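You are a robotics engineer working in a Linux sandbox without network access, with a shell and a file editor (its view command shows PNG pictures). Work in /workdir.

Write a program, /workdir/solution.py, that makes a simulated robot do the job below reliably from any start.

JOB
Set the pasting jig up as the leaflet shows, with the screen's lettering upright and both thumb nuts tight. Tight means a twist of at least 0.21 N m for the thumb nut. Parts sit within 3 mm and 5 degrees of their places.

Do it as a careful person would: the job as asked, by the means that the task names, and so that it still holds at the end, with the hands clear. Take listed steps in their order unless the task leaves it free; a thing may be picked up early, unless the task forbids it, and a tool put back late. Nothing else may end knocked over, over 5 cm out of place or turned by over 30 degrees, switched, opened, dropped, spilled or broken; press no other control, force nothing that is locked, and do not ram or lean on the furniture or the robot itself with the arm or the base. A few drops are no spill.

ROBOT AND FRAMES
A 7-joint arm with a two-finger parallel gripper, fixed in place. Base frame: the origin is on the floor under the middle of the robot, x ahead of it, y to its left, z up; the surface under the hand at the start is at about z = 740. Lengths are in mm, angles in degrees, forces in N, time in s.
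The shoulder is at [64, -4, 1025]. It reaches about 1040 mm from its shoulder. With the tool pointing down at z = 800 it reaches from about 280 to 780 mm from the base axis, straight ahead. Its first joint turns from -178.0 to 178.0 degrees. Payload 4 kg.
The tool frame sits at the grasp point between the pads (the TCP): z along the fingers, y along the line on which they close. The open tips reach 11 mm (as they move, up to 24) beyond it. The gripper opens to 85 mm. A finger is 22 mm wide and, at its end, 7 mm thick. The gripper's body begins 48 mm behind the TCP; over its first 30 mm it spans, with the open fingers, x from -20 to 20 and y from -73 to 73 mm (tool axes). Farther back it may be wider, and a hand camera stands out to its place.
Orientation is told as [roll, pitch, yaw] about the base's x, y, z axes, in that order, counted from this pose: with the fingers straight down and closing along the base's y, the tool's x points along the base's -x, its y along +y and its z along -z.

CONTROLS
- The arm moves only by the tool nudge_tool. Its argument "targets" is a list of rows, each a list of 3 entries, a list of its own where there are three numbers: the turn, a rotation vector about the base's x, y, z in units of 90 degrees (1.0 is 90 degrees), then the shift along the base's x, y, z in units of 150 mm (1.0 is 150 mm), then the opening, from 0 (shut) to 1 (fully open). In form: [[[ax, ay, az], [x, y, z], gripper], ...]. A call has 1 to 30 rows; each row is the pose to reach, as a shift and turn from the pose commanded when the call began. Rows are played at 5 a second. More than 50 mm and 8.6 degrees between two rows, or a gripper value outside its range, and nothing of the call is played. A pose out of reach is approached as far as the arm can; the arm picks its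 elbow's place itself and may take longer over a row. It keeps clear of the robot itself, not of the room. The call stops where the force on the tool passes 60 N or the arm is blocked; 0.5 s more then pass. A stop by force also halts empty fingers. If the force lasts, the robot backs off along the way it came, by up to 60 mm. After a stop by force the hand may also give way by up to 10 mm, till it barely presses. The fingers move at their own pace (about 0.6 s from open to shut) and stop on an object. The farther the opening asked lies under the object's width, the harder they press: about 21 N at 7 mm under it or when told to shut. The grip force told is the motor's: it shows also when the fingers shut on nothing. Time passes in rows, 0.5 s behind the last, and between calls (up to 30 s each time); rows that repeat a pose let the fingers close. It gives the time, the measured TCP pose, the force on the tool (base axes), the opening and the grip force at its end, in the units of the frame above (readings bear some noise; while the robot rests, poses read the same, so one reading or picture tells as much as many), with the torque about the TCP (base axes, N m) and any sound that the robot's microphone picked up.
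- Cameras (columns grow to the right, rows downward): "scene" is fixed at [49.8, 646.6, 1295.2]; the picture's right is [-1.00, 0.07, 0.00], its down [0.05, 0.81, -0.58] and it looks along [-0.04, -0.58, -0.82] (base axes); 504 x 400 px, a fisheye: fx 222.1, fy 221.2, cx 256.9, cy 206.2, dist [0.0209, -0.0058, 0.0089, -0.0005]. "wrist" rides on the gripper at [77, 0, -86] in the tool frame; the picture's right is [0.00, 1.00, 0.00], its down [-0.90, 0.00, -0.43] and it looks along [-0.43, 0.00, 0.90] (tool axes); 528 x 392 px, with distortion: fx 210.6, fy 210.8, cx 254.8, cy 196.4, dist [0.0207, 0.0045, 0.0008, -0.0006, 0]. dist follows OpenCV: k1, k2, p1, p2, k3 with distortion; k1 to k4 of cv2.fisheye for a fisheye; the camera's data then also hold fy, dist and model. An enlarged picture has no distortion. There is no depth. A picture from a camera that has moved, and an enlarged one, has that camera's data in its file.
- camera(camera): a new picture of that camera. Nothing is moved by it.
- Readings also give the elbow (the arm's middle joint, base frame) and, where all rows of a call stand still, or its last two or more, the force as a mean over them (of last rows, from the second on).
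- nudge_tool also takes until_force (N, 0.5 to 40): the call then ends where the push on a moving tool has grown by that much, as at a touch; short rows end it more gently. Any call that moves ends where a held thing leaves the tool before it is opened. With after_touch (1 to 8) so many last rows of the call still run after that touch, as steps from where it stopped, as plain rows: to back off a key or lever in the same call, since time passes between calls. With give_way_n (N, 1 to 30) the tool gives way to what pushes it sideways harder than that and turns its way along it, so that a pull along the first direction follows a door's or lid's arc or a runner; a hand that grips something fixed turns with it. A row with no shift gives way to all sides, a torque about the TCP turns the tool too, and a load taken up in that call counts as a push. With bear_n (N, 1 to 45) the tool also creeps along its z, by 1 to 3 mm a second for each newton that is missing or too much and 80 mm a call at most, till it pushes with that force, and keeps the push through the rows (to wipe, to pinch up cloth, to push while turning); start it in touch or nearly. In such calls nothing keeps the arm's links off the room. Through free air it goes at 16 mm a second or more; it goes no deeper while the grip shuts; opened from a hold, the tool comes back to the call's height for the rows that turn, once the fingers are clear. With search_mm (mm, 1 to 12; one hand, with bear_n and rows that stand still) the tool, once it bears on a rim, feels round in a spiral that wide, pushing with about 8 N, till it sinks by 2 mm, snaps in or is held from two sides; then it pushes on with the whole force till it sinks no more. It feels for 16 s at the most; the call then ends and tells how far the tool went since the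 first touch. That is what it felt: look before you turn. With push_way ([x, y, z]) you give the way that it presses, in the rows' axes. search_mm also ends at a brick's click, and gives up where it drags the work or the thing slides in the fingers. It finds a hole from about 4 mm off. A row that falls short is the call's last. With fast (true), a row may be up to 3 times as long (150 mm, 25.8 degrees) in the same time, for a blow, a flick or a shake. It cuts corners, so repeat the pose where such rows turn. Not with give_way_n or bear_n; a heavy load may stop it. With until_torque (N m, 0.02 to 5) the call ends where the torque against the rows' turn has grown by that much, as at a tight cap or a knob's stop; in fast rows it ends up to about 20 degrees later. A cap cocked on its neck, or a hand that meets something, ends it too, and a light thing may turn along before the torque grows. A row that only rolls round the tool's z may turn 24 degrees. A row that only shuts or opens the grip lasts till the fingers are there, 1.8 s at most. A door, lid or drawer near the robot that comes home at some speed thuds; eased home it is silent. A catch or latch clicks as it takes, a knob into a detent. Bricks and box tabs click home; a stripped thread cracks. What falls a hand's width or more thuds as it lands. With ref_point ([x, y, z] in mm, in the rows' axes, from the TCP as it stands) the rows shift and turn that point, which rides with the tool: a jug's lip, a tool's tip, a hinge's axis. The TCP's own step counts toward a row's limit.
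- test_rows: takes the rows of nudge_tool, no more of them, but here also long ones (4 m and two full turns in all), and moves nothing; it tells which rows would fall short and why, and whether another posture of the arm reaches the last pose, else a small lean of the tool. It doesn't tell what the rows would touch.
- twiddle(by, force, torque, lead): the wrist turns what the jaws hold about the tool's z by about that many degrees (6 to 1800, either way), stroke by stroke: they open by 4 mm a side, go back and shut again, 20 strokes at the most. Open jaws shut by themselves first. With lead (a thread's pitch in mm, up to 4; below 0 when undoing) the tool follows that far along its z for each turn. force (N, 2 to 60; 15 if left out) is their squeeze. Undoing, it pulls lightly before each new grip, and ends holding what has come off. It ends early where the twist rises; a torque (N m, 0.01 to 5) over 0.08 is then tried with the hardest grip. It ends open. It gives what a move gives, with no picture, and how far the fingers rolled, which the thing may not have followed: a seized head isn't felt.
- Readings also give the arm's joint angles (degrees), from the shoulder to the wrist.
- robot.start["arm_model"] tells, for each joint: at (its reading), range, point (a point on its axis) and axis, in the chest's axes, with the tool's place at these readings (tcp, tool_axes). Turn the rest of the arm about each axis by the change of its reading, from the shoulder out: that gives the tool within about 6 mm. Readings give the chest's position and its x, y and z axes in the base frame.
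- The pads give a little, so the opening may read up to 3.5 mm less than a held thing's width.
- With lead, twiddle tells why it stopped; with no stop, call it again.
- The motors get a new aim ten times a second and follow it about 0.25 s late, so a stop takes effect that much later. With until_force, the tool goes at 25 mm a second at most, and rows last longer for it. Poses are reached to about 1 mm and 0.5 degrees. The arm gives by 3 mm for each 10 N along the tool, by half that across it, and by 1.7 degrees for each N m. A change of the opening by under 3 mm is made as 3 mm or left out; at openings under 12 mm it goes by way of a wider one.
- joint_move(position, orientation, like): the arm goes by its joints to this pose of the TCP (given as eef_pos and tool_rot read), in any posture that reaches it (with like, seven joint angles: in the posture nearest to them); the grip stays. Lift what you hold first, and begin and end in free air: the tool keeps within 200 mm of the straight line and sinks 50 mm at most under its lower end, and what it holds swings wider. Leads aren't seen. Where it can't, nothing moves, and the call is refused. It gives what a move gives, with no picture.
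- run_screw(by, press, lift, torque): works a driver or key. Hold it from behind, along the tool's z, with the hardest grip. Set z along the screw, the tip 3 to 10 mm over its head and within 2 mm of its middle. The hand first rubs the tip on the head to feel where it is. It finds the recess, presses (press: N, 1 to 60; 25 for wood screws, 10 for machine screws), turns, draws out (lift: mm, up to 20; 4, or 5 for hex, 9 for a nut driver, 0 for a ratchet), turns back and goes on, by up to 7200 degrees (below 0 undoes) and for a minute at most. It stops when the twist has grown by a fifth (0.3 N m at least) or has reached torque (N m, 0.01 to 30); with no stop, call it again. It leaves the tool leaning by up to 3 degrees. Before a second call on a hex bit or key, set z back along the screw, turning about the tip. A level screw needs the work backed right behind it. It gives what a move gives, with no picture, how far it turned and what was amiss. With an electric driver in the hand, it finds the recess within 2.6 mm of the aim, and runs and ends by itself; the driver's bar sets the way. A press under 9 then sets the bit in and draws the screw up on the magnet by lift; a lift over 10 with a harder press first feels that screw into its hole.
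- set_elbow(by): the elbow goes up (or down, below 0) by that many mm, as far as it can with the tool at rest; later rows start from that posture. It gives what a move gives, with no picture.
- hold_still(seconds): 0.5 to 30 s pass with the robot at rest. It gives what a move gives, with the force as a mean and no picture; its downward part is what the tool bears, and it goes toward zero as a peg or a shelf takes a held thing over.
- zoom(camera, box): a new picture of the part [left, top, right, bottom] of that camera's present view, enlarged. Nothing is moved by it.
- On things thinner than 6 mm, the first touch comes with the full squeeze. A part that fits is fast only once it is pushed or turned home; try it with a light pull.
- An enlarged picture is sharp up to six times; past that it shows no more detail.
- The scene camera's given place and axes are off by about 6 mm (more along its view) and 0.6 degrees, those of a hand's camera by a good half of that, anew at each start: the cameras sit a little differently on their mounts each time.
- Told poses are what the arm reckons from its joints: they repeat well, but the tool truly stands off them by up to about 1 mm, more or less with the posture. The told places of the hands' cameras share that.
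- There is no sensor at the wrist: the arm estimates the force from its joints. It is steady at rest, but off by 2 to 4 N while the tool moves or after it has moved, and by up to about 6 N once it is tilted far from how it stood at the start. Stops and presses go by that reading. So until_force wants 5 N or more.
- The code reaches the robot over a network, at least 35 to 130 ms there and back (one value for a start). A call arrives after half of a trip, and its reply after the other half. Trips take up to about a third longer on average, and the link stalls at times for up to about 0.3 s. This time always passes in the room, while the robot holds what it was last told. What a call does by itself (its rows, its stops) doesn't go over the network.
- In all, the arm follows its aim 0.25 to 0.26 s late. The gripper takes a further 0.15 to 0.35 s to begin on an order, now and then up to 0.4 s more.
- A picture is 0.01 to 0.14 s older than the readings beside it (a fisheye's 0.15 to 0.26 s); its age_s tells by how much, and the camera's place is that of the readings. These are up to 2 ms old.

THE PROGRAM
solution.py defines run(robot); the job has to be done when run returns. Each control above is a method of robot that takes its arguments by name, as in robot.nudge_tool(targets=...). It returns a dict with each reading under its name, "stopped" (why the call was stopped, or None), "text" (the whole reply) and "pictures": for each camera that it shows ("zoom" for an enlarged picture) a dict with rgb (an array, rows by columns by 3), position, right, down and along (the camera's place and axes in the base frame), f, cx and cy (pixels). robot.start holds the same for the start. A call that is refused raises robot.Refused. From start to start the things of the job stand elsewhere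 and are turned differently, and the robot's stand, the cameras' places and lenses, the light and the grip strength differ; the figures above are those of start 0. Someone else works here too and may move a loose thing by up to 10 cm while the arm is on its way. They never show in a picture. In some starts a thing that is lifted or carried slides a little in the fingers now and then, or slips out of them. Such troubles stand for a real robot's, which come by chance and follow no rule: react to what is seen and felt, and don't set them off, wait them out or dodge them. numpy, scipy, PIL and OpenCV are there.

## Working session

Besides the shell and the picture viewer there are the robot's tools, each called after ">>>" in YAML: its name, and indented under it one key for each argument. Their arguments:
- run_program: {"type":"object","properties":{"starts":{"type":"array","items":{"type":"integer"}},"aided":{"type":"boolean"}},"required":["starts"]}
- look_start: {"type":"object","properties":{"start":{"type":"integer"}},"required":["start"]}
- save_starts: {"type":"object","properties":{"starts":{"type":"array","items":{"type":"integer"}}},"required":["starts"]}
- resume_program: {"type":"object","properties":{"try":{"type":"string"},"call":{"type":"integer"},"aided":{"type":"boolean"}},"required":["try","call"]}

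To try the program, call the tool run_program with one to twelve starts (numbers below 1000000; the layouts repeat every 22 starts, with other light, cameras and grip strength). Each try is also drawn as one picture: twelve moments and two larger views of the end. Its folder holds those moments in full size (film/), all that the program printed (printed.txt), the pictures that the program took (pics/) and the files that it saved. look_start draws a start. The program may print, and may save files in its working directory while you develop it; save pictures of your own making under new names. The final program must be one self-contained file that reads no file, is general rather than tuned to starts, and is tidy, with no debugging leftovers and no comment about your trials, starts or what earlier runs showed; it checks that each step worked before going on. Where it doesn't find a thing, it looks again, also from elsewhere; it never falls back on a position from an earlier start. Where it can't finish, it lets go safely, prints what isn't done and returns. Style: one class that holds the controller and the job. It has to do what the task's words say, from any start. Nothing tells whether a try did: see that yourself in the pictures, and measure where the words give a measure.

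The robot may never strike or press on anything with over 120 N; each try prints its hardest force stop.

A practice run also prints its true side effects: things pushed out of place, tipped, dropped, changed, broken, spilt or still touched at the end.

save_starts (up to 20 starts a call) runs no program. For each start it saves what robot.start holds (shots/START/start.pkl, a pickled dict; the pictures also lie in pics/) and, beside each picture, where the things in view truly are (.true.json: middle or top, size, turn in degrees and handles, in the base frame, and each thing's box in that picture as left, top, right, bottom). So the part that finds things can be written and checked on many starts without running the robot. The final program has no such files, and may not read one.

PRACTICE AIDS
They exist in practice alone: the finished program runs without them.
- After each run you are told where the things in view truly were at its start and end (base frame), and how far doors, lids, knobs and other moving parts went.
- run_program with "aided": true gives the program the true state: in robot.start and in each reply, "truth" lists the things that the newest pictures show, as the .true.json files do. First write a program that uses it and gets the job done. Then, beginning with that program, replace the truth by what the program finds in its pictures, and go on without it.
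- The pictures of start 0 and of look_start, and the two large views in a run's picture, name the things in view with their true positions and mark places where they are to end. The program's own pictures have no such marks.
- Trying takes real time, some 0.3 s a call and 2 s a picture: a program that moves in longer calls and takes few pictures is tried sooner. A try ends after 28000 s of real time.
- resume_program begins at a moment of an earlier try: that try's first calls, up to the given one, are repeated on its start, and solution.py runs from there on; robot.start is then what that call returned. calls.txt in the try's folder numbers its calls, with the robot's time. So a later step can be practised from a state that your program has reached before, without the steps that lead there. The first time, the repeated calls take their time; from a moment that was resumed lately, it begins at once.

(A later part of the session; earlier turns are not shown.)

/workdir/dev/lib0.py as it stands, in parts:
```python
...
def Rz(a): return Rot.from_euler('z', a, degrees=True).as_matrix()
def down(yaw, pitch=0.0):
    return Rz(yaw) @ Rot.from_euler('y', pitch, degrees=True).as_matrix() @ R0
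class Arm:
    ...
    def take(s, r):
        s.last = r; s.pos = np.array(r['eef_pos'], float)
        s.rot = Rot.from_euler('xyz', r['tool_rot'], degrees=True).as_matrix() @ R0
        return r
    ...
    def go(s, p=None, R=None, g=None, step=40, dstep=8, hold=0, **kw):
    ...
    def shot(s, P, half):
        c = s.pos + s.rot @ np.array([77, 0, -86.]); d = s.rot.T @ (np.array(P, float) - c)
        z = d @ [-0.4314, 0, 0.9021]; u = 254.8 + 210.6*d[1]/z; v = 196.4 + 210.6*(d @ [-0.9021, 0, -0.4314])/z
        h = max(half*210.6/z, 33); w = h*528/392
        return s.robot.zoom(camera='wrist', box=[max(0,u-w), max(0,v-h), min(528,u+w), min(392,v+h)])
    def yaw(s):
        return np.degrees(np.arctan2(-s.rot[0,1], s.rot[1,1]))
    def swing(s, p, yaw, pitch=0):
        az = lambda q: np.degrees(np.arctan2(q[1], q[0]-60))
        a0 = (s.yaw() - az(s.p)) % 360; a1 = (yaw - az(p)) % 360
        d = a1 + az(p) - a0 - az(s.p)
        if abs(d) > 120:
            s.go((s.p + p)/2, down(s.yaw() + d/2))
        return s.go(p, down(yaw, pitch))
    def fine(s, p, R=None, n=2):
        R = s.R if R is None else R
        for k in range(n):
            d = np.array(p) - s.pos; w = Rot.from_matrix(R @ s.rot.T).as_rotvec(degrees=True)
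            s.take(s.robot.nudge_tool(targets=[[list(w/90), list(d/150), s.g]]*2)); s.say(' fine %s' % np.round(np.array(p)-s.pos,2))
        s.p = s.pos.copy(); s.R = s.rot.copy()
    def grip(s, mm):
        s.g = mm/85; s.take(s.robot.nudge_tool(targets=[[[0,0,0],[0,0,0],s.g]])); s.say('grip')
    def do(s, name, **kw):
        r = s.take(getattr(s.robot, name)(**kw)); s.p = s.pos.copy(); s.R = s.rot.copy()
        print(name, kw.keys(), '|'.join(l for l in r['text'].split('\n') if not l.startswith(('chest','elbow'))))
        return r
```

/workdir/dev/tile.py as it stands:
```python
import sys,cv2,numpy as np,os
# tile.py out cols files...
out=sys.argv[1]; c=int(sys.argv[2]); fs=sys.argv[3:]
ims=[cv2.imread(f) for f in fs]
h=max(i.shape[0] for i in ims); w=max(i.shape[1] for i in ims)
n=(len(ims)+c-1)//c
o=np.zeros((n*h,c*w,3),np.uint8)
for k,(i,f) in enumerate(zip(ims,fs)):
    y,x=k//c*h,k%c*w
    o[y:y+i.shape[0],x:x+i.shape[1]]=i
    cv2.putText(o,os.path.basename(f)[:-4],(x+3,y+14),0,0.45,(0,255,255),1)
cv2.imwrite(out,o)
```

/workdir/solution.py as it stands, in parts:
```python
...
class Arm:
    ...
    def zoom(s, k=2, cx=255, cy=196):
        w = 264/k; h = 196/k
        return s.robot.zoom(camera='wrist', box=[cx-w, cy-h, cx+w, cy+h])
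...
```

```bash
cd /workdir; cat dev/lib0.py > solution.py; cat >> solution.py <<'EOF'
def run(robot):
    a = Arm(robot); a.g=45/85
    J = np.array([465.5,389,740.]); RJ = Rz(-44.95)
    stud = J + RJ @ [-101.65,12,0]
    nut = np.array([286.3,234,740.])
    for k in range(3):
        a.swing(nut+[0,0,100], -97-90); a.go(nut+[0,0,27])
        r=a.robot.camera(camera='wrist'); t=min([t for t in r['truth'] if t['name']=='thumb nut'],key=lambda t:np.linalg.norm(t['centre']-nut)); print(t)
        n=np.array([t['centre'][0]-.7,t['centre'][1],740.])
        if np.linalg.norm(n-nut)<3: break
        nut=n; a.go(a.p+[0,0,80])
    a.fine(nut+[0,0,27],n=1); a.grip(0); a.shot(a.pos,50)
    a.go(a.p+[0,0,130]); a.swing(stud+[0,0,150], 135.05); a.go(stud+[0,0,74+27+3]); a.fine(stud+[0,0,74+27+3], down(135.05), 2); a.shot(a.pos-[0,0,25],40)
    a.do('nudge_tool',targets=[[[0,0,0],[0,0,0],a.g]]*5,bear_n=6,search_mm=3)
    a.shot(a.pos-[0,0,20],40)
    r=a.do('twiddle',by=360,lead=1,force=15)
    r=a.shot(a.pos-[0,0,20],40); print([t for t in r['truth'] if t['name']=='thumb nut'])
    r=a.do('twiddle',by=720,lead=1,force=15)
    r=a.shot(a.pos-[0,0,20],40); print([t for t in r['truth'] if t['name']=='thumb nut'])
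EOF
```

```text
(no output)
```

>>> resume_program:
  try: "runs/008_start21"
  call: 33
  aided: true

```text
start 21: the program ran to its end; ended at 164 s after 26 calls; force stops 0; side effects: none; picture: runs/010_start21/film.png
truly, at the start (base frame, mm): pasting jig middle [467.0, 389.0, 777.0], turned -45.0 degrees; small chalkboard middle [239.0, 366.0, 750.0], turned -48.0 degrees; framed screen middle [483.0, 109.0, 754.0], turned -39.0 degrees; toe clamp middle [220.0, 626.0, 761.0], turned -108.0 degrees; stop peg middle [339.0, 632.0, 765.0], turned -1.0 degrees; toe clamp middle [338.0, 553.0, 761.0], turned 158.0 degrees; stop peg middle [560.0, 506.0, 765.0], turned 159.0 degrees; orange squeegee middle [568.0, 200.0, 773.0], turned -15.0 degrees; thumb nut middle [697.0, 236.0, 748.0], turned 89.0 degrees; thumb nut middle [287.0, 234.0, 748.0], turned -98.0 degrees
truly, at the end (base frame, mm): pasting jig middle [465.0, 390.0, 777.0], turned -45.0 degrees; small chalkboard middle [239.0, 366.0, 750.0], turned -48.0 degrees; framed screen middle [483.0, 109.0, 754.0], turned -39.0 degrees; toe clamp middle [220.0, 626.0, 761.0], turned -108.0 degrees; stop peg middle [339.0, 632.0, 765.0], turned -1.0 degrees; toe clamp middle [412.0, 461.0, 781.0], turned -45.0 degrees; stop peg middle [560.0, 506.0, 765.0], turned 159.0 degrees; thumb nut middle [402.0, 471.0, 813.0], turned -141.0 degrees; leaflet middle [678.0, 580.0, 873.0], turned -41.0 degrees; squeegee holder middle [568.0, 200.0, 749.0], turned -15.0 degrees
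p_z': [740.0, 756.0]}
{'name': 'thumb nut', 'centre': [375.0, 227.0, 748.0], 'size': [29.0, 28.0, 16.0], 'yaw': -98.0, 'tilt': 0, 'foot_top_z': [740.0, 756.0]}
{'name': 'thumb nut', 'centre': [375.0, 227.0, 748.0], 'size': [29.0, 28.0, 16.0], 'yaw': -98.0, 'tilt': 0, 'foot_top_z': [740.0, 756.0]}
 fine [-0.2  0.3  0. ] t 50.5 [374.5, 226.7, 767.0] [0.1, 0.0, 173.1] F [-0.7, 2.1, 0.6] T [-0.17, -0.23, 0.11] w 45.6 0.0 j [57.9, 40.1, 31.6, 118.5, -39.2, 32.2, -4.9] None
grip t 52.6 [373.9, 227.3, 767.7] [-0.2, 0.0, 172.8] F [-0.4, 2.3, -0.3] T [-0.46, -0.01, -0.13] w 28.9 20.8 j [57.8, 39.8, 31.5, 118.7, -39.5, 32.0, -4.9] None
 fine [ 0.64 -0.09  0.1 ] t 58.0 [401.4, 469.4, 843.9] [-0.1, 0.2, 135.3] F [-0.8, 0.9, 0.3] T [-0.09, -0.11, 0.06] w 28.9 20.5 j [77.3, 53.8, 48.2, 74.3, -39.9, 68.9, -71.8] None
 fine [-0.06  0.11  0.  ] t 59.0 [402.1, 469.2, 844.0] [0.1, -0.3, 134.8] F [-1.4, 1.1, 0.7] T [-0.14, -0.14, 0.04] w 28.9 21.0 j [76.8, 53.8, 48.0, 74.0, -40.2, 69.3, -72.0] None
nudge_tool dict_keys(['targets', 'bear_n', 'search_mm']) t: 71.9|eef_pos: [401.5, 471.0, 833.3]|tool_rot: [-0.6, -0.6, 135.1]|ft_force: [-0.5, 1.6, 0.7]|mean force: [-0.65, 0.83, 5.01]|wrist_torque: [-0.45, -0.23, 0.04]|gripper_width: 28.9|finger_force: 20.7|joint angles: [76.4, 53.8, 46.2, 75.4, -40.0, 66.5, -71.7]|joints allow a turn about the tool's z of: [110.0, -310.0]|the tool went since the first touch: [-0.8, 1.5, -2.3]|stopped in row 5: it sank and bears again, or is held from two sides; the commanded pose is now the measured one
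twiddle dict_keys(['by', 'lead', 'force']) t: 104.4|eef_pos: [401.8, 470.5, 832.1]|tool_rot: [-1.0, -0.6, 134.3]|ft_force: [-0.3, 0.3, -0.1]|mean force: [-0.21, 0.47, -0.19]|wrist_torque: [-0.22, -0.01, -0.22]|gripper_width: 43.9|finger_force: 0.1|joint angles: [67.3, 49.0, 26.1, 75.6, -23.2, 59.5, -83.2]|fingers rolled: 360.0|strokes: 4
[{'name': 'thumb nut', 'centre': [402.0, 471.0, 815.0], 'size': [29.0, 28.0, 16.0], 'yaw': -138.0, 'tilt': 0, 'foot_top_z': [807.0, 823.0]}]
twiddle dict_keys(['by', 'lead', 'force']) t: 164.4|eef_pos: [401.9, 470.2, 830.0]|tool_rot: [-1.6, -0.7, 133.9]|ft_force: [-0.9, 0.8, -0.6]|mean force: [-0.87, 0.96, -0.79]|wrist_torque: [-0.06, -0.2, -0.09]|gripper_width: 43.5|finger_force: 0.1|joint angles: [62.6, 47.6, 16.9, 76.4, -15.6, 56.5, -88.8]|fingers rolled: 720.0|strokes: 6
[{'name': 'thumb nut', 'centre': [402.0, 471.0, 813.0], 'size': [29.0, 28.0, 16.0], 'yaw': -141.0, 'tilt': 0, 'foot_top_z': [805.0, 821.0]}]
```

```bash
cd /workdir; tail -3 runs/010_start21/calls.txt; cat dev/lib0.py > solution.py; cat >> solution.py <<'EOF'
def run(robot):
    a = Arm(robot); a.g=45/85
    def tr():
        r=a.shot(a.pos-[0,0,20],40); print([(t['centre'],t['yaw']) for t in r['truth'] if t['name'] in('thumb nut','pasting jig','toe clamp') and 'box' in t])
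    a.fine([402,470.3,830],down(135),2)
    a.grip(0); tr()
    for k in range(6):
        r=a.do('nudge_tool',targets=[[[0,0,-i*12/90],[0,0,-i*12/360/150],0] for i in range(1,7)],until_torque=0.25)
        if k==0: a.do('hold_still',seconds=1)
        tr()
        break
    a.grip(45); a.swing(a.p,135)
    r=a.do('twiddle',by=1800,lead=1,force=15,torque=0.3); tr()
EOF
```

```text
57 104.5 s zoom
58 164.4 s twiddle
59 164.4 s zoom
```

>>> resume_program:
  try: "runs/010_start21"
  call: 59
  aided: true

```text
start 21: the program ran to its end; ended at 234 s after 11 calls; force stops 0; side effects: none; picture: runs/011_start21/film.png
truly, at the start (base frame, mm): pasting jig middle [467.0, 389.0, 777.0], turned -45.0 degrees; small chalkboard middle [239.0, 366.0, 750.0], turned -48.0 degrees; framed screen middle [483.0, 109.0, 754.0], turned -39.0 degrees; toe clamp middle [220.0, 626.0, 761.0], turned -108.0 degrees; stop peg middle [339.0, 632.0, 765.0], turned -1.0 degrees; toe clamp middle [338.0, 553.0, 761.0], turned 158.0 degrees; stop peg middle [560.0, 506.0, 765.0], turned 159.0 degrees; orange squeegee middle [568.0, 200.0, 773.0], turned -15.0 degrees; thumb nut middle [697.0, 236.0, 748.0], turned 89.0 degrees; thumb nut middle [287.0, 234.0, 748.0], turned -98.0 degrees
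truly, at the end (base frame, mm): pasting jig middle [465.0, 389.0, 777.0], turned -44.0 degrees; small chalkboard middle [239.0, 366.0, 750.0], turned -48.0 degrees; toe clamp middle [220.0, 626.0, 761.0], turned -108.0 degrees; stop peg middle [339.0, 632.0, 765.0], turned -1.0 degrees; toe clamp middle [411.0, 459.0, 781.0], turned -44.0 degrees; stop peg middle [560.0, 506.0, 765.0], turned 159.0 degrees; thumb nut middle [400.0, 468.0, 810.0], turned 61.0 degrees; leaflet middle [678.0, 580.0, 873.0], turned -41.0 degrees; squeegee holder middle [568.0, 200.0, 749.0], turned -15.0 degrees
 fine [ 0.2 -0.3 -0.2] t 162.6 [401.8, 470.6, 830.2] [0.2, -0.1, 135.0] F [-1.2, 0.3, -0.1] T [-0.06, -0.3, -0.01] w 43.9 0.1 j [62.3, 48.9, 16.5, 73.5, -14.5, 59.8, -88.8] None
 fine [ 0.  -0.2 -0.2] t 163.5 [402.0, 470.5, 830.2] [0.0, 0.4, 135.0] F [-1.1, 1.0, 0.1] T [-0.27, -0.17, 0.09] w 43.9 0.0 j [62.7, 48.8, 16.8, 73.8, -14.2, 59.5, -89.1] None
grip t 164.7 [400.0, 468.6, 829.8] [0.5, 0.3, 135.0] F [-3.5, -2.7, 1.9] T [-0.35, 0.12, 0.05] w 28.9 20.8 j [62.7, 48.8, 16.7, 73.9, -14.2, 59.8, -89.1] None
[]
nudge_tool dict_keys(['targets', 'until_torque']) t: 166.5|eef_pos: [400.3, 468.5, 829.4]|tool_rot: [0.1, 0.4, 63.3]|ft_force: [-3.1, -1.2, 1.4]|wrist_torque: [-0.41, 0.07, -0.19]|gripper_width: 28.9|finger_force: 21.1|joint angles: [70.9, 51.3, 33.8, 74.4, -29.0, 63.3, -150.7]|joints allow a turn about the tool's z of: [40.0, -360.0]
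hold_still dict_keys(['seconds']) t: 168.1|eef_pos: [400.3, 468.5, 829.4]|tool_rot: [0.1, 0.4, 63.3]|ft_force: [-3.5, -1.0, 1.6]|mean force: [-3.49, -1.01, 1.66]|wrist_torque: [-0.43, 0.06, -0.19]|gripper_width: 28.9|finger_force: 20.3|joint angles: [70.9, 51.3, 33.8, 74.4, -29.1, 63.3, -150.6]
[]
grip t 169.7 [400.3, 468.6, 829.5] [0.1, 0.4, 63.3] F [-0.4, 1.9, 0.9] T [-0.32, 0.06, -0.22] w 44.9 0.0 j [70.9, 51.3, 33.8, 74.4, -29.0, 63.2, -150.6] None
twiddle dict_keys(['by', 'lead', 'force', 'torque']) t: 233.5|eef_pos: [400.4, 468.3, 827.6]|tool_rot: [-0.3, -0.6, 44.4]|ft_force: [-0.6, 0.1, 0.9]|mean force: [-0.5, 0.15, 1.06]|wrist_torque: [0.0, 0.03, -0.23]|gripper_width: 43.9|finger_force: 0.0|joint angles: [72.6, 51.4, 36.3, 75.9, -31.1, 62.1, -168.1]|fingers rolled: 810.0|strokes: 6
[]
```

```bash
cd /workdir; cat runs/011_start21/printed.txt | cut -c1-600; python3 dev/tile.py view/z.png 3 $(ls runs/011_start21/pics/*zoom.png | tail -3)
```

```text
 fine [ 0.2 -0.3 -0.2] t 162.6 [401.8, 470.6, 830.2] [0.2, -0.1, 135.0] F [-1.2, 0.3, -0.1] T [-0.06, -0.3, -0.01] w 43.9 0.1 j [62.3, 48.9, 16.5, 73.5, -14.5, 59.8, -88.8] None
 fine [ 0.  -0.2 -0.2] t 163.5 [402.0, 470.5, 830.2] [0.0, 0.4, 135.0] F [-1.1, 1.0, 0.1] T [-0.27, -0.17, 0.09] w 43.9 0.0 j [62.7, 48.8, 16.8, 73.8, -14.2, 59.5, -89.1] None
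grip t 164.7 [400.0, 468.6, 829.8] [0.5, 0.3, 135.0] F [-3.5, -2.7, 1.9] T [-0.35, 0.12, 0.05] w 28.9 20.8 j [62.7, 48.8, 16.7, 73.9, -14.2, 59.8, -89.1] None
[]
nudge_tool dict_keys(['targets', 'until_torque']) t: 166.5|eef_pos: [400.3, 468.5, 829.4]|tool_rot: [0.1, 0.4, 63.3]|ft_force: [-3.1, -1.2, 1.4]|wrist_torque: [-0.41, 0.07, -0.19]|gripper_width: 28.9|finger_force: 21.1|joint angles: [70.9, 51.3, 33.8, 74.4, -29.0, 63.3, -150.7]|joints allow a turn about the tool's z of: [40.0, -360.0]
hold_still dict_keys(['seconds']) t: 168.1|eef_pos: [400.3, 468.5, 829.4]|tool_rot: [0.1, 0.4, 63.3]|ft_force: [-3.5, -1.0, 1.6]|mean force: [-3.49, -1.01, 1.66]|wrist_torque: [-0.43, 0.06, -0.19]|gripper_width: 28.9|finger_force: 20.3|joint angles: [70.9, 51.3, 33.8, 74.4, -29.1, 63.3, -150.6]
[]
grip t 169.7 [400.3, 468.6, 829.5] [0.1, 0.4, 63.3] F [-0.4, 1.9, 0.9] T [-0.32, 0.06, -0.22] w 44.9 0.0 j [70.9, 51.3, 33.8, 74.4, -29.0, 63.2, -150.6] None
twiddle dict_keys(['by', 'lead', 'force', 'torque']) t: 233.5|eef_pos: [400.4, 468.3, 827.6]|tool_rot: [-0.3, -0.6, 44.4]|ft_force: [-0.6, 0.1, 0.9]|mean force: [-0.5, 0.15, 1.06]|wrist_torque: [0.0, 0.03, -0.23]|gripper_width: 43.9|finger_force: 0.0|joint angles: [72.6, 51.4, 36.3, 75.9, -31.1, 62.1, -168.1]|fingers rolled: 810.0|strokes: 6
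[]
```

View /workdir/view/z.png

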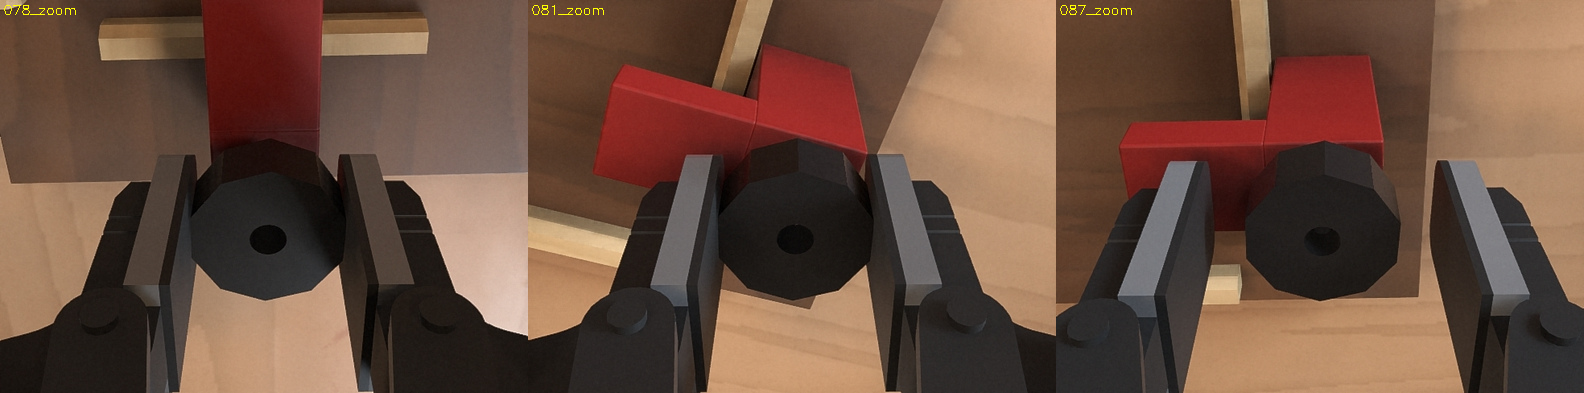

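```bash
cd /workdir; tail -1 runs/011_start21/calls.txt; cat dev/lib0.py > solution.py; cat >> solution.py <<'EOF'
def run(robot):
    a = Arm(robot); a.g=45/85
    def tr():
        r=a.robot.camera(camera='wrist'); print([(t['centre'],t['yaw']) for t in r['truth'] if t['name'] in('thumb nut','pasting jig','toe clamp') and 'box' in t])
    a.swing([400.3,468.4,827.6],44.4+288); a.fine([400.3,468.4,827.6],down(44.4+288),1)
    a.grip(0); tr()
    T0=None
    for k in range(48):
        r=a.take(robot.nudge_tool(targets=[[[0,0,-6/90],[0,0,-6/360/150],0]]))
        print(k,r['tool_rot'],r['eef_pos'],r['ft_force'],r['wrist_torque'],r['gripper_width'],[l for l in r['text'].split('\n') if 'sound' in l or 'heard' in l])
        T=r['wrist_torque'][2]
        if k==2: T0=T
        if T0 is not None and abs(T-T0)>0.55: break
    tr(); a.grip(45); tr()
EOF
```

```text
70 233.6 s zoom
```

>>> resume_program:
  try: "runs/011_start21"
  call: 70
  aided: true

```text
start 21: the program crashed; ended at 236 s after 2 calls; force stops 0; side effects: none; picture: runs/012_start21/film.png
truly, at the start (base frame, mm): pasting jig middle [467.0, 389.0, 777.0], turned -45.0 degrees; small chalkboard middle [239.0, 366.0, 750.0], turned -48.0 degrees; framed screen middle [483.0, 109.0, 754.0], turned -39.0 degrees; toe clamp middle [220.0, 626.0, 761.0], turned -108.0 degrees; stop peg middle [339.0, 632.0, 765.0], turned -1.0 degrees; toe clamp middle [338.0, 553.0, 761.0], turned 158.0 degrees; stop peg middle [560.0, 506.0, 765.0], turned 159.0 degrees; orange squeegee middle [568.0, 200.0, 773.0], turned -15.0 degrees; thumb nut middle [697.0, 236.0, 748.0], turned 89.0 degrees; thumb nut middle [287.0, 234.0, 748.0], turned -98.0 degrees
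truly, at the end (base frame, mm): pasting jig middle [465.0, 389.0, 777.0], turned -44.0 degrees; small chalkboard middle [239.0, 366.0, 750.0], turned -48.0 degrees; framed screen middle [483.0, 109.0, 754.0], turned -39.0 degrees; toe clamp middle [220.0, 626.0, 761.0], turned -108.0 degrees; stop peg middle [339.0, 632.0, 765.0], turned -1.0 degrees; toe clamp middle [411.0, 459.0, 781.0], turned -44.0 degrees; stop peg middle [560.0, 506.0, 765.0], turned 159.0 degrees; thumb nut middle [697.0, 236.0, 748.0], turned 89.0 degrees; thumb nut middle [400.0, 468.0, 810.0], turned 61.0 degrees; leaflet middle [678.0, 580.0, 873.0], turned -41.0 degrees; squeegee holder middle [568.0, 200.0, 749.0], turned -15.0 degrees
SHORT t: 235.6
eef_pos: [399.8, 469.0, 827.2]
tool_rot: [0.0, -0.3, 14.1]
ft_force: [0.4, 1.1, 1.3]
wrist_torque: [0.01, 0.14, -0.07]
gripper_width: 43.5
finger_force: 0.1
joint angles: [87.3, 80.7, 98.5, 76.3, -82.9, 100.1, -175.6]
elbow: [91.8, 415.0, 1086.0]
out of reach, approached as far as the arm can: row 5 (row 5: joint 7 at its end (1 is at the shoulder); short by 0.0 mm and 6.0 degrees)
joints allow a turn about the tool's z of: [0.0, -360.0]
chest position: [0.2, 0.0, 1024.7]
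chest axes: [[1.0, 0.0, 0.0], [0.0, 1.0, 0.0], [0.0, 0.0, 1.0]]
Traceback (most recent call last):
  File "solution.py", line 71, in run
    a.swing([400.3,468.4,827.6],44.4+288); a.fine([400.3,468.4,827.6],down(44.4+288),1)
                                           ~~~~~~^^^^^^^^^^^^^^^^^^^^^^^^^^^^^^^^^^^^^^
  File "solution.py", line 59, in fine
    s.take(s.robot.nudge_tool(targets=[[list(w/90), list(d/150), s.g]]*2)); s.say(' fine %s' % np.round(np.array(p)-s.pos,2))
           ~~~~~~~~~~~~~~~~~~^^^^^^^^^^^^^^^^^^^^^^^^^^^^^^^^^^^^^^^^^^^^
Refused: row 1 steps farther than a row can; nothing moved
```

```bash
cd /workdir; cat runs/012_start21/printed.txt | cut -c1-200
```

```text
SHORT t: 235.6
eef_pos: [399.8, 469.0, 827.2]
tool_rot: [0.0, -0.3, 14.1]
ft_force: [0.4, 1.1, 1.3]
wrist_torque: [0.01, 0.14, -0.07]
gripper_width: 43.5
finger_force: 0.1
joint angles: [87.3, 80.7, 98.5, 76.3, -82.9, 100.1, -175.6]
elbow: [91.8, 415.0, 1086.0]
out of reach, approached as far as the arm can: row 5 (row 5: joint 7 at its end (1 is at the shoulder); short by 0.0 mm and 6.0 degrees)
joints allow a turn about the tool's z of: [0.0, -360.0]
chest position: [0.2, 0.0, 1024.7]
chest axes: [[1.0, 0.0, 0.0], [0.0, 1.0, 0.0], [0.0, 0.0, 1.0]]
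Traceback (most recent call last):
  File "solution.py", line 71, in run
    a.swing([400.3,468.4,827.6],44.4+288); a.fine([400.3,468.4,827.6],down(44.4+288),1)
                                           ~~~~~~^^^^^^^^^^^^^^^^^^^^^^^^^^^^^^^^^^^^^^
  File "solution.py", line 59, in fine
    s.take(s.robot.nudge_tool(targets=[[list(w/90), list(d/150), s.g]]*2)); s.say(' fine %s' % np.round(np.array(p)-s.pos,2))
           ~~~~~~~~~~~~~~~~~~^^^^^^^^^^^^^^^^^^^^^^^^^^^^^^^^^^^^^^^^^^^^
Refused: row 1 steps farther than a row can; nothing moved
```

```bash
cd /workdir; cat >> dev/lib0.py <<'EOF'
    def swing(s, p, yaw, pitch=0):
        az = lambda q: np.degrees(np.arctan2(q[1], q[0]-60))
        p = np.array(p, float); p0 = s.p.copy(); y0 = s.yaw()
        a0 = (y0 - az(p0)) % 360; a1 = (yaw - az(p)) % 360
        d = a1 + az(p) - a0 - az(p0)
        n = int(abs(d)//150) + 1
        for k in range(1, n+1):
            r = s.go(p0 + (p-p0)*k/n, down(y0 + d*k/n))
        return r
EOF
cat dev/lib0.py > solution.py; cat >> solution.py <<'EOF'
def run(robot):
    a = Arm(robot); a.g=45/85
    def tr():
        r=a.robot.camera(camera='wrist'); print([(t['centre'],t['yaw']) for t in r['truth'] if t['name'] in('thumb nut','pasting jig','toe clamp') and 'box' in t])
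    a.go(a.p, down(80.4))
    a.swing([400.3,468.4,827.6],44.4+324); a.fine([400.3,468.4,827.6],down(44.4+324),1)
    a.grip(0); tr()
    T0=None
    for k in range(46):
        r=a.take(robot.nudge_tool(targets=[[[0,0,-6/90],[0,0,-6/360/150],0]]))
        print(k,r['tool_rot'],r['eef_pos'],r['ft_force'],r['wrist_torque'],r['gripper_width'],[l for l in r['text'].split('\n') if 'sound' in l or 'heard' in l])
        T=r['wrist_torque'][2]
        if k==2: T0=T
        if T0 is not None and abs(T-T0)>0.55: break
    tr(); a.grip(45); tr()
EOF
```

```text
(no output)
```

>>> resume_program:
  try: "runs/011_start21"
  call: 70
  aided: true

```text
start 21: the program ran to its end; ended at 286 s after 55 calls; force stops 0; side effects: none; picture: runs/013_start21/film.png
truly, at the start (base frame, mm): pasting jig middle [467.0, 389.0, 777.0], turned -45.0 degrees; small chalkboard middle [239.0, 366.0, 750.0], turned -48.0 degrees; framed screen middle [483.0, 109.0, 754.0], turned -39.0 degrees; toe clamp middle [220.0, 626.0, 761.0], turned -108.0 degrees; stop peg middle [339.0, 632.0, 765.0], turned -1.0 degrees; toe clamp middle [338.0, 553.0, 761.0], turned 158.0 degrees; stop peg middle [560.0, 506.0, 765.0], turned 159.0 degrees; orange squeegee middle [568.0, 200.0, 773.0], turned -15.0 degrees; thumb nut middle [697.0, 236.0, 748.0], turned 89.0 degrees; thumb nut middle [287.0, 234.0, 748.0], turned -98.0 degrees
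truly, at the end (base frame, mm): pasting jig middle [464.0, 389.0, 777.0], turned -44.0 degrees; small chalkboard middle [239.0, 366.0, 750.0], turned -48.0 degrees; framed screen middle [483.0, 109.0, 754.0], turned -39.0 degrees; toe clamp middle [220.0, 626.0, 761.0], turned -108.0 degrees; stop peg middle [339.0, 632.0, 765.0], turned -1.0 degrees; toe clamp middle [410.0, 458.0, 781.0], turned -44.0 degrees; stop peg middle [560.0, 506.0, 765.0], turned 159.0 degrees; thumb nut middle [400.0, 468.0, 810.0], turned -150.0 degrees; leaflet middle [678.0, 580.0, 873.0], turned -41.0 degrees; squeegee holder middle [568.0, 200.0, 749.0], turned -15.0 degrees
 [-0.1, -0.1, -117.6] [400.4, 468.8, 827.3] [0.4, -0.6, 0.1] [0.01, -0.11, -0.11] 28.9 []
21 [-0.1, -0.1, -123.8] [400.5, 468.8, 827.2] [-0.9, 1.0, 0.4] [-0.1, 0.01, 0.14] 28.9 []
22 [-0.1, -0.1, -129.7] [400.5, 468.7, 827.2] [-0.8, 0.6, 0.4] [-0.13, -0.06, 0.02] 28.9 []
23 [-0.1, -0.2, -135.5] [400.5, 468.7, 827.2] [0.9, -0.2, 0.3] [-0.17, 0.28, -0.03] 28.9 []
24 [-0.1, -0.2, -141.7] [400.6, 468.6, 827.2] [1.1, 0.6, 0.7] [-0.25, 0.16, 0.1] 28.9 []
25 [-0.1, -0.1, -147.8] [400.6, 468.6, 827.2] [-0.5, 0.3, -0.5] [-0.13, -0.05, -0.14] 28.9 []
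26 [-0.1, -0.1, -153.8] [400.6, 468.6, 827.2] [1.0, -0.1, 0.6] [0.1, 0.14, 0.02] 28.9 []
27 [-0.2, -0.1, -159.6] [400.6, 468.5, 827.1] [1.3, -0.4, -0.1] [-0.12, -0.22, 0.06] 28.9 []
28 [-0.2, 0.0, -165.8] [400.6, 468.4, 827.1] [2.1, -0.3, 0.0] [-0.13, -0.19, -0.05] 28.9 []
29 [-0.2, 0.0, -171.7] [400.6, 468.4, 827.1] [2.8, 0.3, -0.1] [-0.38, -0.1, 0.01] 28.9 []
30 [-0.1, 0.1, -177.7] [400.5, 468.4, 827.1] [3.2, 0.7, 0.9] [-0.43, 0.1, -0.1] 28.9 []
31 [-0.1, 0.2, 176.4] [400.5, 468.3, 827.1] [3.7, 1.2, -0.5] [-0.32, 0.26, -0.19] 28.9 []
32 [-0.2, 0.0, 170.4] [400.0, 468.3, 827.0] [1.2, 1.3, 0.2] [-0.06, 0.2, -0.01] 28.9 []
33 [-0.1, -0.1, 164.7] [399.1, 468.6, 827.1] [-1.5, 1.7, 0.5] [-0.11, 0.16, 0.21] 28.9 []
34 [-0.1, -0.2, 158.3] [400.5, 468.5, 827.2] [-1.3, 1.4, 0.1] [-0.18, -0.12, -0.12] 27.9 []
35 [-0.1, -0.2, 152.4] [399.6, 468.7, 827.1] [-0.8, 1.0, 0.0] [-0.24, -0.22, -0.06] 27.5 []
36 [-0.1, -0.2, 146.7] [399.6, 468.8, 827.2] [0.7, 1.2, -0.4] [-0.21, 0.21, 0.18] 27.5 []
37 [-0.3, 0.0, 140.8] [399.4, 468.9, 827.2] [1.2, 3.4, -0.1] [-0.13, 0.04, 0.4] 27.5 []
38 [-0.4, -0.2, 135.1] [399.5, 468.8, 827.2] [0.3, 3.5, 1.1] [-0.07, 0.03, 0.25] 27.9 []
39 [-0.2, 0.0, 128.6] [400.6, 468.0, 827.3] [1.1, 3.2, 0.4] [-0.22, 0.01, 0.14] 28.6 []
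40 [-0.3, 0.0, 122.7] [399.9, 469.1, 827.1] [1.0, 3.9, 1.0] [-0.2, -0.17, 0.18] 28.9 []
41 [-0.3, -0.2, 116.5] [399.5, 469.5, 827.0] [-0.3, 4.9, 1.2] [-0.08, 0.14, 0.15] 28.9 []
42 [-0.3, -0.3, 110.4] [400.0, 467.9, 827.3] [0.3, 3.3, 0.4] [-0.38, 0.05, 0.04] 28.6 []
43 [0.0, 0.1, 104.4] [399.9, 467.4, 827.1] [0.6, -0.2, 1.7] [-0.48, 0.07, 0.12] 27.5 []
44 [-0.2, -0.3, 98.8] [399.6, 468.4, 827.0] [1.2, 3.5, 1.0] [0.03, 0.08, 0.0] 27.9 []
45 [0.1, 0.2, 92.3] [399.9, 467.2, 827.1] [-2.1, -1.4, 0.5] [-0.41, 0.1, 0.04] 28.6 []
[]
grip t 285.7 [400.4, 468.0, 826.9] [-0.1, -0.2, 92.3] F [-0.3, -1.6, 1.2] T [0.35, -0.02, 0.07] w 45.6 0.1 j [66.8, 49.4, 25.0, 75.4, -21.9, 59.6, -126.2] None
[]
```

```bash
cd /workdir; cat runs/013_start21/printed.txt | cut -c1-200 | head -32
```

```text
 fine [ 0.5  0.1 -0.2] t 244.8 [399.8, 468.3, 827.8] [-0.1, 0.0, 8.4] F [-1.1, 1.7, 0.6] T [-0.34, -0.13, -0.27] w 43.5 0.0 j [33.7, 55.8, -42.7, 73.0, 38.1, 65.4, 109.2] None
grip t 246.4 [399.8, 468.4, 827.7] [-0.1, 0.0, 8.4] F [-1.2, 1.9, 0.4] T [-0.31, -0.23, -0.25] w 28.9 20.4 j [33.7, 55.8, -42.6, 73.0, 38.1, 65.4, 109.2] None
[]
0 [-0.1, 0.0, 2.1] [399.8, 468.4, 827.6] [-0.2, -0.4, 1.1] [-0.05, 0.12, -0.18] 28.9 []
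1 [-0.1, 0.0, -3.6] [399.8, 468.5, 827.6] [-0.7, 0.6, 0.7] [-0.11, -0.22, 0.08] 28.9 []
2 [-0.1, 0.0, -9.7] [399.8, 468.5, 827.6] [-0.8, 1.1, 0.8] [-0.06, -0.13, -0.13] 28.9 []
3 [-0.1, 0.0, -15.7] [399.9, 468.5, 827.6] [-0.4, 1.2, 1.7] [-0.19, -0.2, 0.05] 28.9 []
4 [-0.1, 0.1, -21.9] [399.9, 468.6, 827.6] [-0.3, 1.0, 2.6] [-0.14, 0.1, 0.08] 28.9 []
5 [-0.1, 0.1, -27.6] [399.9, 468.6, 827.6] [0.2, 0.9, 0.7] [-0.23, 0.18, -0.17] 28.9 []
6 [-0.1, 0.1, -33.8] [399.9, 468.6, 827.5] [-0.1, 0.7, 0.6] [-0.1, 0.2, -0.2] 28.9 []
7 [-0.1, 0.1, -39.7] [399.9, 468.7, 827.5] [-0.7, 0.9, 1.1] [-0.2, -0.03, -0.32] 28.9 []
8 [-0.1, 0.1, -45.6] [400.0, 468.7, 827.5] [-1.3, 1.1, 0.4] [-0.33, -0.14, -0.15] 28.9 []
9 [-0.1, 0.1, -51.8] [400.0, 468.7, 827.5] [-0.7, 0.7, 0.3] [0.02, 0.13, 0.01] 28.9 []
10 [-0.1, 0.1, -57.6] [400.0, 468.7, 827.5] [-0.2, 0.4, 0.4] [-0.07, -0.21, -0.03] 28.9 []
11 [-0.1, 0.2, -63.5] [400.1, 468.7, 827.4] [-1.5, 0.1, 1.2] [0.11, -0.25, 0.04] 28.9 []
12 [-0.1, 0.2, -69.9] [400.1, 468.7, 827.4] [0.7, 0.5, 1.7] [-0.11, 0.01, -0.04] 28.9 []
13 [-0.1, 0.2, -75.6] [400.1, 468.7, 827.4] [-1.2, 0.0, 0.6] [0.02, -0.21, 0.01] 28.9 []
14 [-0.1, 0.2, -81.7] [400.2, 468.7, 827.4] [-1.8, 1.3, -0.1] [-0.22, -0.15, 0.03] 28.9 []
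15 [-0.1, 0.2, -87.6] [400.2, 468.7, 827.4] [-0.6, -0.5, 0.8] [0.02, 0.01, -0.08] 28.9 []
16 [-0.1, 0.2, -93.6] [400.2, 468.7, 827.4] [-1.7, 0.2, 1.1] [-0.07, -0.18, -0.08] 28.9 []
17 [-0.1, 0.2, -99.7] [400.3, 468.7, 827.3] [-0.7, 1.1, 0.4] [-0.09, -0.05, 0.04] 28.9 []
18 [-0.1, 0.2, -105.5] [400.3, 468.7, 827.3] [-0.6, 0.2, -1.3] [-0.16, -0.09, -0.02] 28.9 []
19 [-0.1, 0.3, -111.8] [400.3, 468.7, 827.3] [0.2, 0.8, 0.4] [-0.18, 0.0, -0.1] 28.9 []
20 [-0.1, -0.1, -117.6] [400.4, 468.8, 827.3] [0.4, -0.6, 0.1] [0.01, -0.11, -0.11] 28.9 []
21 [-0.1, -0.1, -123.8] [400.5, 468.8, 827.2] [-0.9, 1.0, 0.4] [-0.1, 0.01, 0.14] 28.9 []
22 [-0.1, -0.1, -129.7] [400.5, 468.7, 827.2] [-0.8, 0.6, 0.4] [-0.13, -0.06, 0.02] 28.9 []
23 [-0.1, -0.2, -135.5] [400.5, 468.7, 827.2] [0.9, -0.2, 0.3] [-0.17, 0.28, -0.03] 28.9 []
24 [-0.1, -0.2, -141.7] [400.6, 468.6, 827.2] [1.1, 0.6, 0.7] [-0.25, 0.16, 0.1] 28.9 []
25 [-0.1, -0.1, -147.8] [400.6, 468.6, 827.2] [-0.5, 0.3, -0.5] [-0.13, -0.05, -0.14] 28.9 []
26 [-0.1, -0.1, -153.8] [400.6, 468.6, 827.2] [1.0, -0.1, 0.6] [0.1, 0.14, 0.02] 28.9 []
27 [-0.2, -0.1, -159.6] [400.6, 468.5, 827.1] [1.3, -0.4, -0.1] [-0.12, -0.22, 0.06] 28.9 []
28 [-0.2, 0.0, -165.8] [400.6, 468.4, 827.1] [2.1, -0.3, 0.0] [-0.13, -0.19, -0.05] 28.9 []
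```

```bash
cd /workdir; cat dev/lib0.py > solution.py; cat >> solution.py <<'EOF'
def run(robot):
    a = Arm(robot); a.g=45/85
    def tr():
        r=a.robot.camera(camera='scene'); r2=a.robot.camera(camera='wrist'); print([(t['centre'],t['yaw']) for t in r['truth']+r2['truth'] if t['name'] in('thumb nut','pasting jig') and t['centre'][2]>770])
    a.go(a.p, down(80.4))
    a.swing([400.3,468.4,827.6],44.4+216); a.fine([400.3,468.4,827.6],down(44.4+216),1)
    r=a.do('twiddle',by=720,lead=1,force=15,torque=0.3); tr(); a.shot(a.pos-[0,0,12],25)
    y0=a.yaw()
    for amt in (3,5,7,10,13,16,20):
        a.fine([400.3,468.4,827.0],down(y0),1) if 0 else None
        a.take(robot.nudge_tool(targets=[[[0,0,0],[0,0,0],0]]))
        w=a.last['gripper_width']
        a.take(robot.nudge_tool(targets=[[[0,0,-amt/90*k/3],[0,0,0],0] for k in (1,2,3)])); l=a.last
        a.take(robot.hold_still(seconds=0.5)); l2=a.last
        a.take(robot.nudge_tool(targets=[[[0,0,0],[0,0,0],.5]])); u=a.last
        a.take(robot.hold_still(seconds=0.5)); u2=a.last
        print(amt,w,l['gripper_width'],[x['wrist_torque'][2] for x in (l,l2,u,u2)],[x['tool_rot'][2] for x in (l,l2,u,u2)])
        a.take(robot.nudge_tool(targets=[[[0,0,amt/90*k/3],[0,0,0],.5] for k in (1,2,3)]))
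        a.shot(a.pos-[0,0,12],25)
    tr()
EOF
```

```text
(no output)
```

>>> resume_program:
  try: "runs/011_start21"
  call: 70
  aided: true

```text
start 21: the program ran to its end; ended at 318 s after 59 calls; force stops 0; side effects: none; picture: runs/014_start21/film.png
truly, at the start (base frame, mm): pasting jig middle [467.0, 389.0, 777.0], turned -45.0 degrees; small chalkboard middle [239.0, 366.0, 750.0], turned -48.0 degrees; framed screen middle [483.0, 109.0, 754.0], turned -39.0 degrees; toe clamp middle [220.0, 626.0, 761.0], turned -108.0 degrees; stop peg middle [339.0, 632.0, 765.0], turned -1.0 degrees; toe clamp middle [338.0, 553.0, 761.0], turned 158.0 degrees; stop peg middle [560.0, 506.0, 765.0], turned 159.0 degrees; orange squeegee middle [568.0, 200.0, 773.0], turned -15.0 degrees; thumb nut middle [697.0, 236.0, 748.0], turned 89.0 degrees; thumb nut middle [287.0, 234.0, 748.0], turned -98.0 degrees
truly, at the end (base frame, mm): pasting jig middle [465.0, 389.0, 777.0], turned -44.0 degrees; small chalkboard middle [239.0, 366.0, 750.0], turned -48.0 degrees; framed screen middle [483.0, 109.0, 754.0], turned -39.0 degrees; toe clamp middle [220.0, 626.0, 761.0], turned -108.0 degrees; stop peg middle [339.0, 632.0, 765.0], turned -1.0 degrees; toe clamp middle [411.0, 459.0, 781.0], turned -45.0 degrees; stop peg middle [560.0, 506.0, 765.0], turned 159.0 degrees; orange squeegee middle [568.0, 200.0, 773.0], turned -15.0 degrees; thumb nut middle [400.0, 468.0, 810.0], turned -152.0 degrees; leaflet middle [678.0, 580.0, 873.0], turned -41.0 degrees; squeegee holder middle [568.0, 200.0, 749.0], turned -15.0 degrees
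 fine [0.4 0.7 0.3] t 242.0 [399.9, 467.7, 827.3] [0.1, 0.1, -99.8] F [-0.2, 1.0, -0.3] T [-0.14, -0.04, -0.05] w 43.5 0.0 j [44.8, 49.6, -17.6, 74.2, 15.8, 58.5, 15.4] None
twiddle dict_keys(['by', 'lead', 'force', 'torque']) t: 269.0|eef_pos: [400.3, 468.2, 827.2]|tool_rot: [0.0, -0.1, -150.1]|ft_force: [0.4, 0.6, 0.8]|mean force: [0.44, 0.57, 0.65]|wrist_torque: [-0.12, 0.12, -0.08]|gripper_width: 43.5|finger_force: 0.0|joint angles: [51.1, 48.5, -5.2, 74.0, 4.6, 57.8, -27.2]|fingers rolled: 221.0|strokes: 4|stopped: the twist at the wrist rose to the torque asked for
[([465.0, 389.0, 777.0], -44.0), ([400.0, 468.0, 810.0], -150.0), ([465.0, 389.0, 777.0], -44.0), ([400.0, 468.0, 810.0], -150.0)]
3 27.5 27.9 [0.4, 0.07, 0.03, 0.02] [-152.6, -152.9, -153.0, -153.0]
5 27.5 27.9 [0.25, 0.05, -0.03, -0.04] [-154.6, -154.8, -155.3, -155.3]
7 27.5 28.6 [0.21, 0.08, -0.03, -0.03] [-156.6, -156.8, -157.3, -157.3]
10 27.5 28.6 [0.26, 0.22, -0.02, -0.05] [-159.6, -159.7, -160.3, -160.3]
13 27.5 28.9 [0.26, 0.06, 0.05, 0.06] [-162.6, -162.7, -163.2, -163.2]
16 27.5 28.9 [0.25, 0.1, 0.07, 0.08] [-165.9, -166.0, -166.0, -166.0]
20 27.5 28.9 [0.16, 0.07, -0.01, 0.02] [-169.8, -169.8, -170.3, -170.3]
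[([465.0, 389.0, 777.0], -44.0), ([400.0, 468.0, 810.0], -152.0), ([465.0, 389.0, 777.0], -44.0), ([400.0, 468.0, 810.0], -152.0)]
```

```bash
mkdir -p /workdir/src; cd /workdir; cat > src/a_geom.py <<'EOF'
"""Sets the pasting jig up as its leaflet shows.

Order of work: chalkboard, stop pegs, screen, toe clamps, thumb nuts, squeegee.
Every part is found by fitting a solid model of it to pictures of the wrist camera.
Lengths are in mm, angles in degrees, poses are 4 x 4 matrices in the base frame.
"""
import itertools

import cv2
import numpy as np
from scipy.spatial.transform import Rotation

BENCH = 740.0
UP = np.array([0.0, 0.0, 1.0])


# ---------------------------------------------------------------------------- geometry

def unit(v):
    v = np.asarray(v, float)
    return v / np.maximum(np.linalg.norm(v, axis=-1, keepdims=True), 1e-9)


def wrap(angle):
    return (angle + 180.0) % 360.0 - 180.0


def heading(v):
    return np.degrees(np.arctan2(v[1], v[0]))


def pose(position=(0, 0, 0), turn=(0, 0, 0)):
    """A pose from a position and a rotation vector."""
    out = np.eye(4)
    out[:3, :3] = cv2.Rodrigues(np.radians(np.asarray(turn, float)))[0]
    out[:3, 3] = position
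    return out


def flat(x=0.0, y=0.0, z=0.0, yaw=0.0):
    return pose((x, y, z), (0, 0, yaw))


def frame(x, y, z, position):
    out = np.eye(4)
    out[:3] = np.column_stack([x, y, z, position])
    return out


def inverse(a):
    out = np.eye(4)
    out[:3, :3] = a[:3, :3].T
    out[:3, 3] = -a[:3, :3].T @ a[:3, 3]
    return out


def apply(a, points):
    return np.asarray(points, float) @ a[:3, :3].T + a[:3, 3]


def shifted(a, by):
    return pose(by) @ a


def turn_between(a, b):
    """The rotation vector that turns pose a into pose b."""
    return Rotation.from_matrix(b[:3, :3] @ a[:3, :3].T).as_rotvec(degrees=True)


def angle_between(u, v):
    return float(np.degrees(np.arccos(np.clip(unit(u) @ unit(v), -1, 1))))


# ---------------------------------------------------------------------------- the arm's build

SHOULDER = np.array([60.0, 0.0, 1025.0])
UPPER_ARM, FOREARM, HAND_LENGTH = 420.8, 314.4, 309.5
FINGERS_DOWN = np.diag([-1.0, 1.0, -1.0, 1.0])
FULL_OPENING = 85.0


def wrist_of(tool):
    return tool[:3, 3] - HAND_LENGTH * tool[:3, 2]


def lean_of(direction):
    """The rotation vector that swings fingers pointing down to this direction."""
    return unit(np.cross(-UP, direction)) * angle_between(-UP, direction)


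def tool_pose(position, lean, yaw):
    return pose(position, lean) @ flat(yaw=yaw) @ FINGERS_DOWN


def posture(tool):
    """Lean, yaw and roll of a tool pose; roll 0 is the middle of the last joint's range."""
    lean = lean_of(tool[:3, 2])
    outward = heading(wrist_of(tool) - SHOULDER) + 180.0
    roll = wrap(heading(-(pose(turn=-lean) @ tool)[:3, 0]) - outward)
    return lean, outward + roll, roll


def fingertip(opening):
    """How far the tips reach beyond the TCP at this opening."""
    return np.sqrt(57.15 ** 2 - (opening / 2 - 5.3) ** 2) - 33.0
EOF
cat > dev/survey_tmp.py <<'EOF'

class T:
    def __init__(s, robot):
        s.robot=robot; s.read(robot.start); s.aim=s.tool.copy(); s.opening=85
    def read(s,r):
        s.last=r; s.tool=np.eye(4); s.tool[:3,:3]=Rotation.from_euler('xyz',r['tool_rot'],degrees=True).as_matrix(); s.tool=s.tool@FINGERS_DOWN; s.tool[:3,3]=r['eef_pos']; return r
    def move(s,goal):
        l0,y0,_=posture(s.aim); l1,y1,_=posture(goal); p0=s.aim[:3,3].copy(); p1=goal[:3,3]
        n=int(max(np.linalg.norm(p1-p0)/42,(abs(y1-y0)+np.linalg.norm(l1-l0))/8.2))+1
        path=[tool_pose(p0+(p1-p0)*t,l0+(l1-l0)*t,y0+(y1-y0)*t) for t in np.arange(1,n+1)/n]
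        for i in range(0,n,20):
            part=path[i:i+20]
            r=s.read(s.robot.nudge_tool(targets=[[(turn_between(s.aim,q)/90).tolist(),((q-s.aim)[:3,3]/150).tolist(),s.opening/85] for q in part]))
            s.aim=part[-1]
            if 'out of reach' in r['text'] or r['stopped']: print(r); s.aim=s.tool.copy()
    def shot(s,P,half):
        d=s.tool[:3,:3].T@(np.array(P,float)-apply(s.tool,[77,0,-86.]))
        z = d @ [-0.4314, 0, 0.9021]; u = 254.8 + 210.6*d[1]/z; v = 196.4 + 210.6*(d @ [-0.9021, 0, -0.4314])/z
        h = min(196,max(half*210.6/z, 33)); w = h*528/392; u=np.clip(u,w,528-w); v=np.clip(v,h,392-h)
        return s.robot.zoom(camera='wrist', box=[u-w,v-h,u+w,v+h])
    def over(s,P,height):
        out=unit((P-SHOULDER)*[1,1,0]); r=(P-SHOULDER)@out
        rc=np.clip(r,380,640); c=SHOULDER*[1,1,0]+out*rc+UP*(BENCH+height)
        lean=max(10,22+np.degrees(np.arctan2(r-rc,height)))
        t=tool_pose((0,0,0),np.cross(-UP,out)*lean,heading(out)+180); t[:3,3]=c-t[:3,:3]@[77,0,-86.]
        s.move(t)
import json,time
def run(robot):
    t0=time.time()
    a=T(robot); truth={}
    def note(r):
        for t in r['truth']: truth[(t['name'],tuple(t['centre']))]=t
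    note(robot.start)
    J=np.array([t for t in robot.start['truth'] if t['name']=='pasting jig'][0]['centre'])*[1,1,0]+[0,0,BENCH]
    out=unit((a.tool[:3,3]-SHOULDER)*[1,1,0]); P=SHOULDER*[1,1,0]+out*540+UP*BENCH
    a.over(P,480); note(a.shot(P,1000))
    yaw=[t for t in robot.start['truth'] if t['name']=='pasting jig'][0]['yaw']
    F=flat(*J,yaw)
    if F[:3,1]@(J-SHOULDER)<0: F=F@flat(yaw=180)
    for x,y in ((-290,130),(-290,-130),(0,-130),(0,130),(270,130),(270,-130)):
        P=apply(F,[x,y,0]); a.over(P,400); note(a.shot(P,175))
    P=apply(F,[0,230,60]); a.over(P,450); note(a.shot(P,330))
    json.dump(list(truth.values()),open('truth.json','w'))
    a.opening=0; a.move(a.aim); print(a.last['finger_force'], time.time()-t0)
EOF
cat src/a_geom.py dev/survey_tmp.py > solution.py
```

```text
(no output)
```

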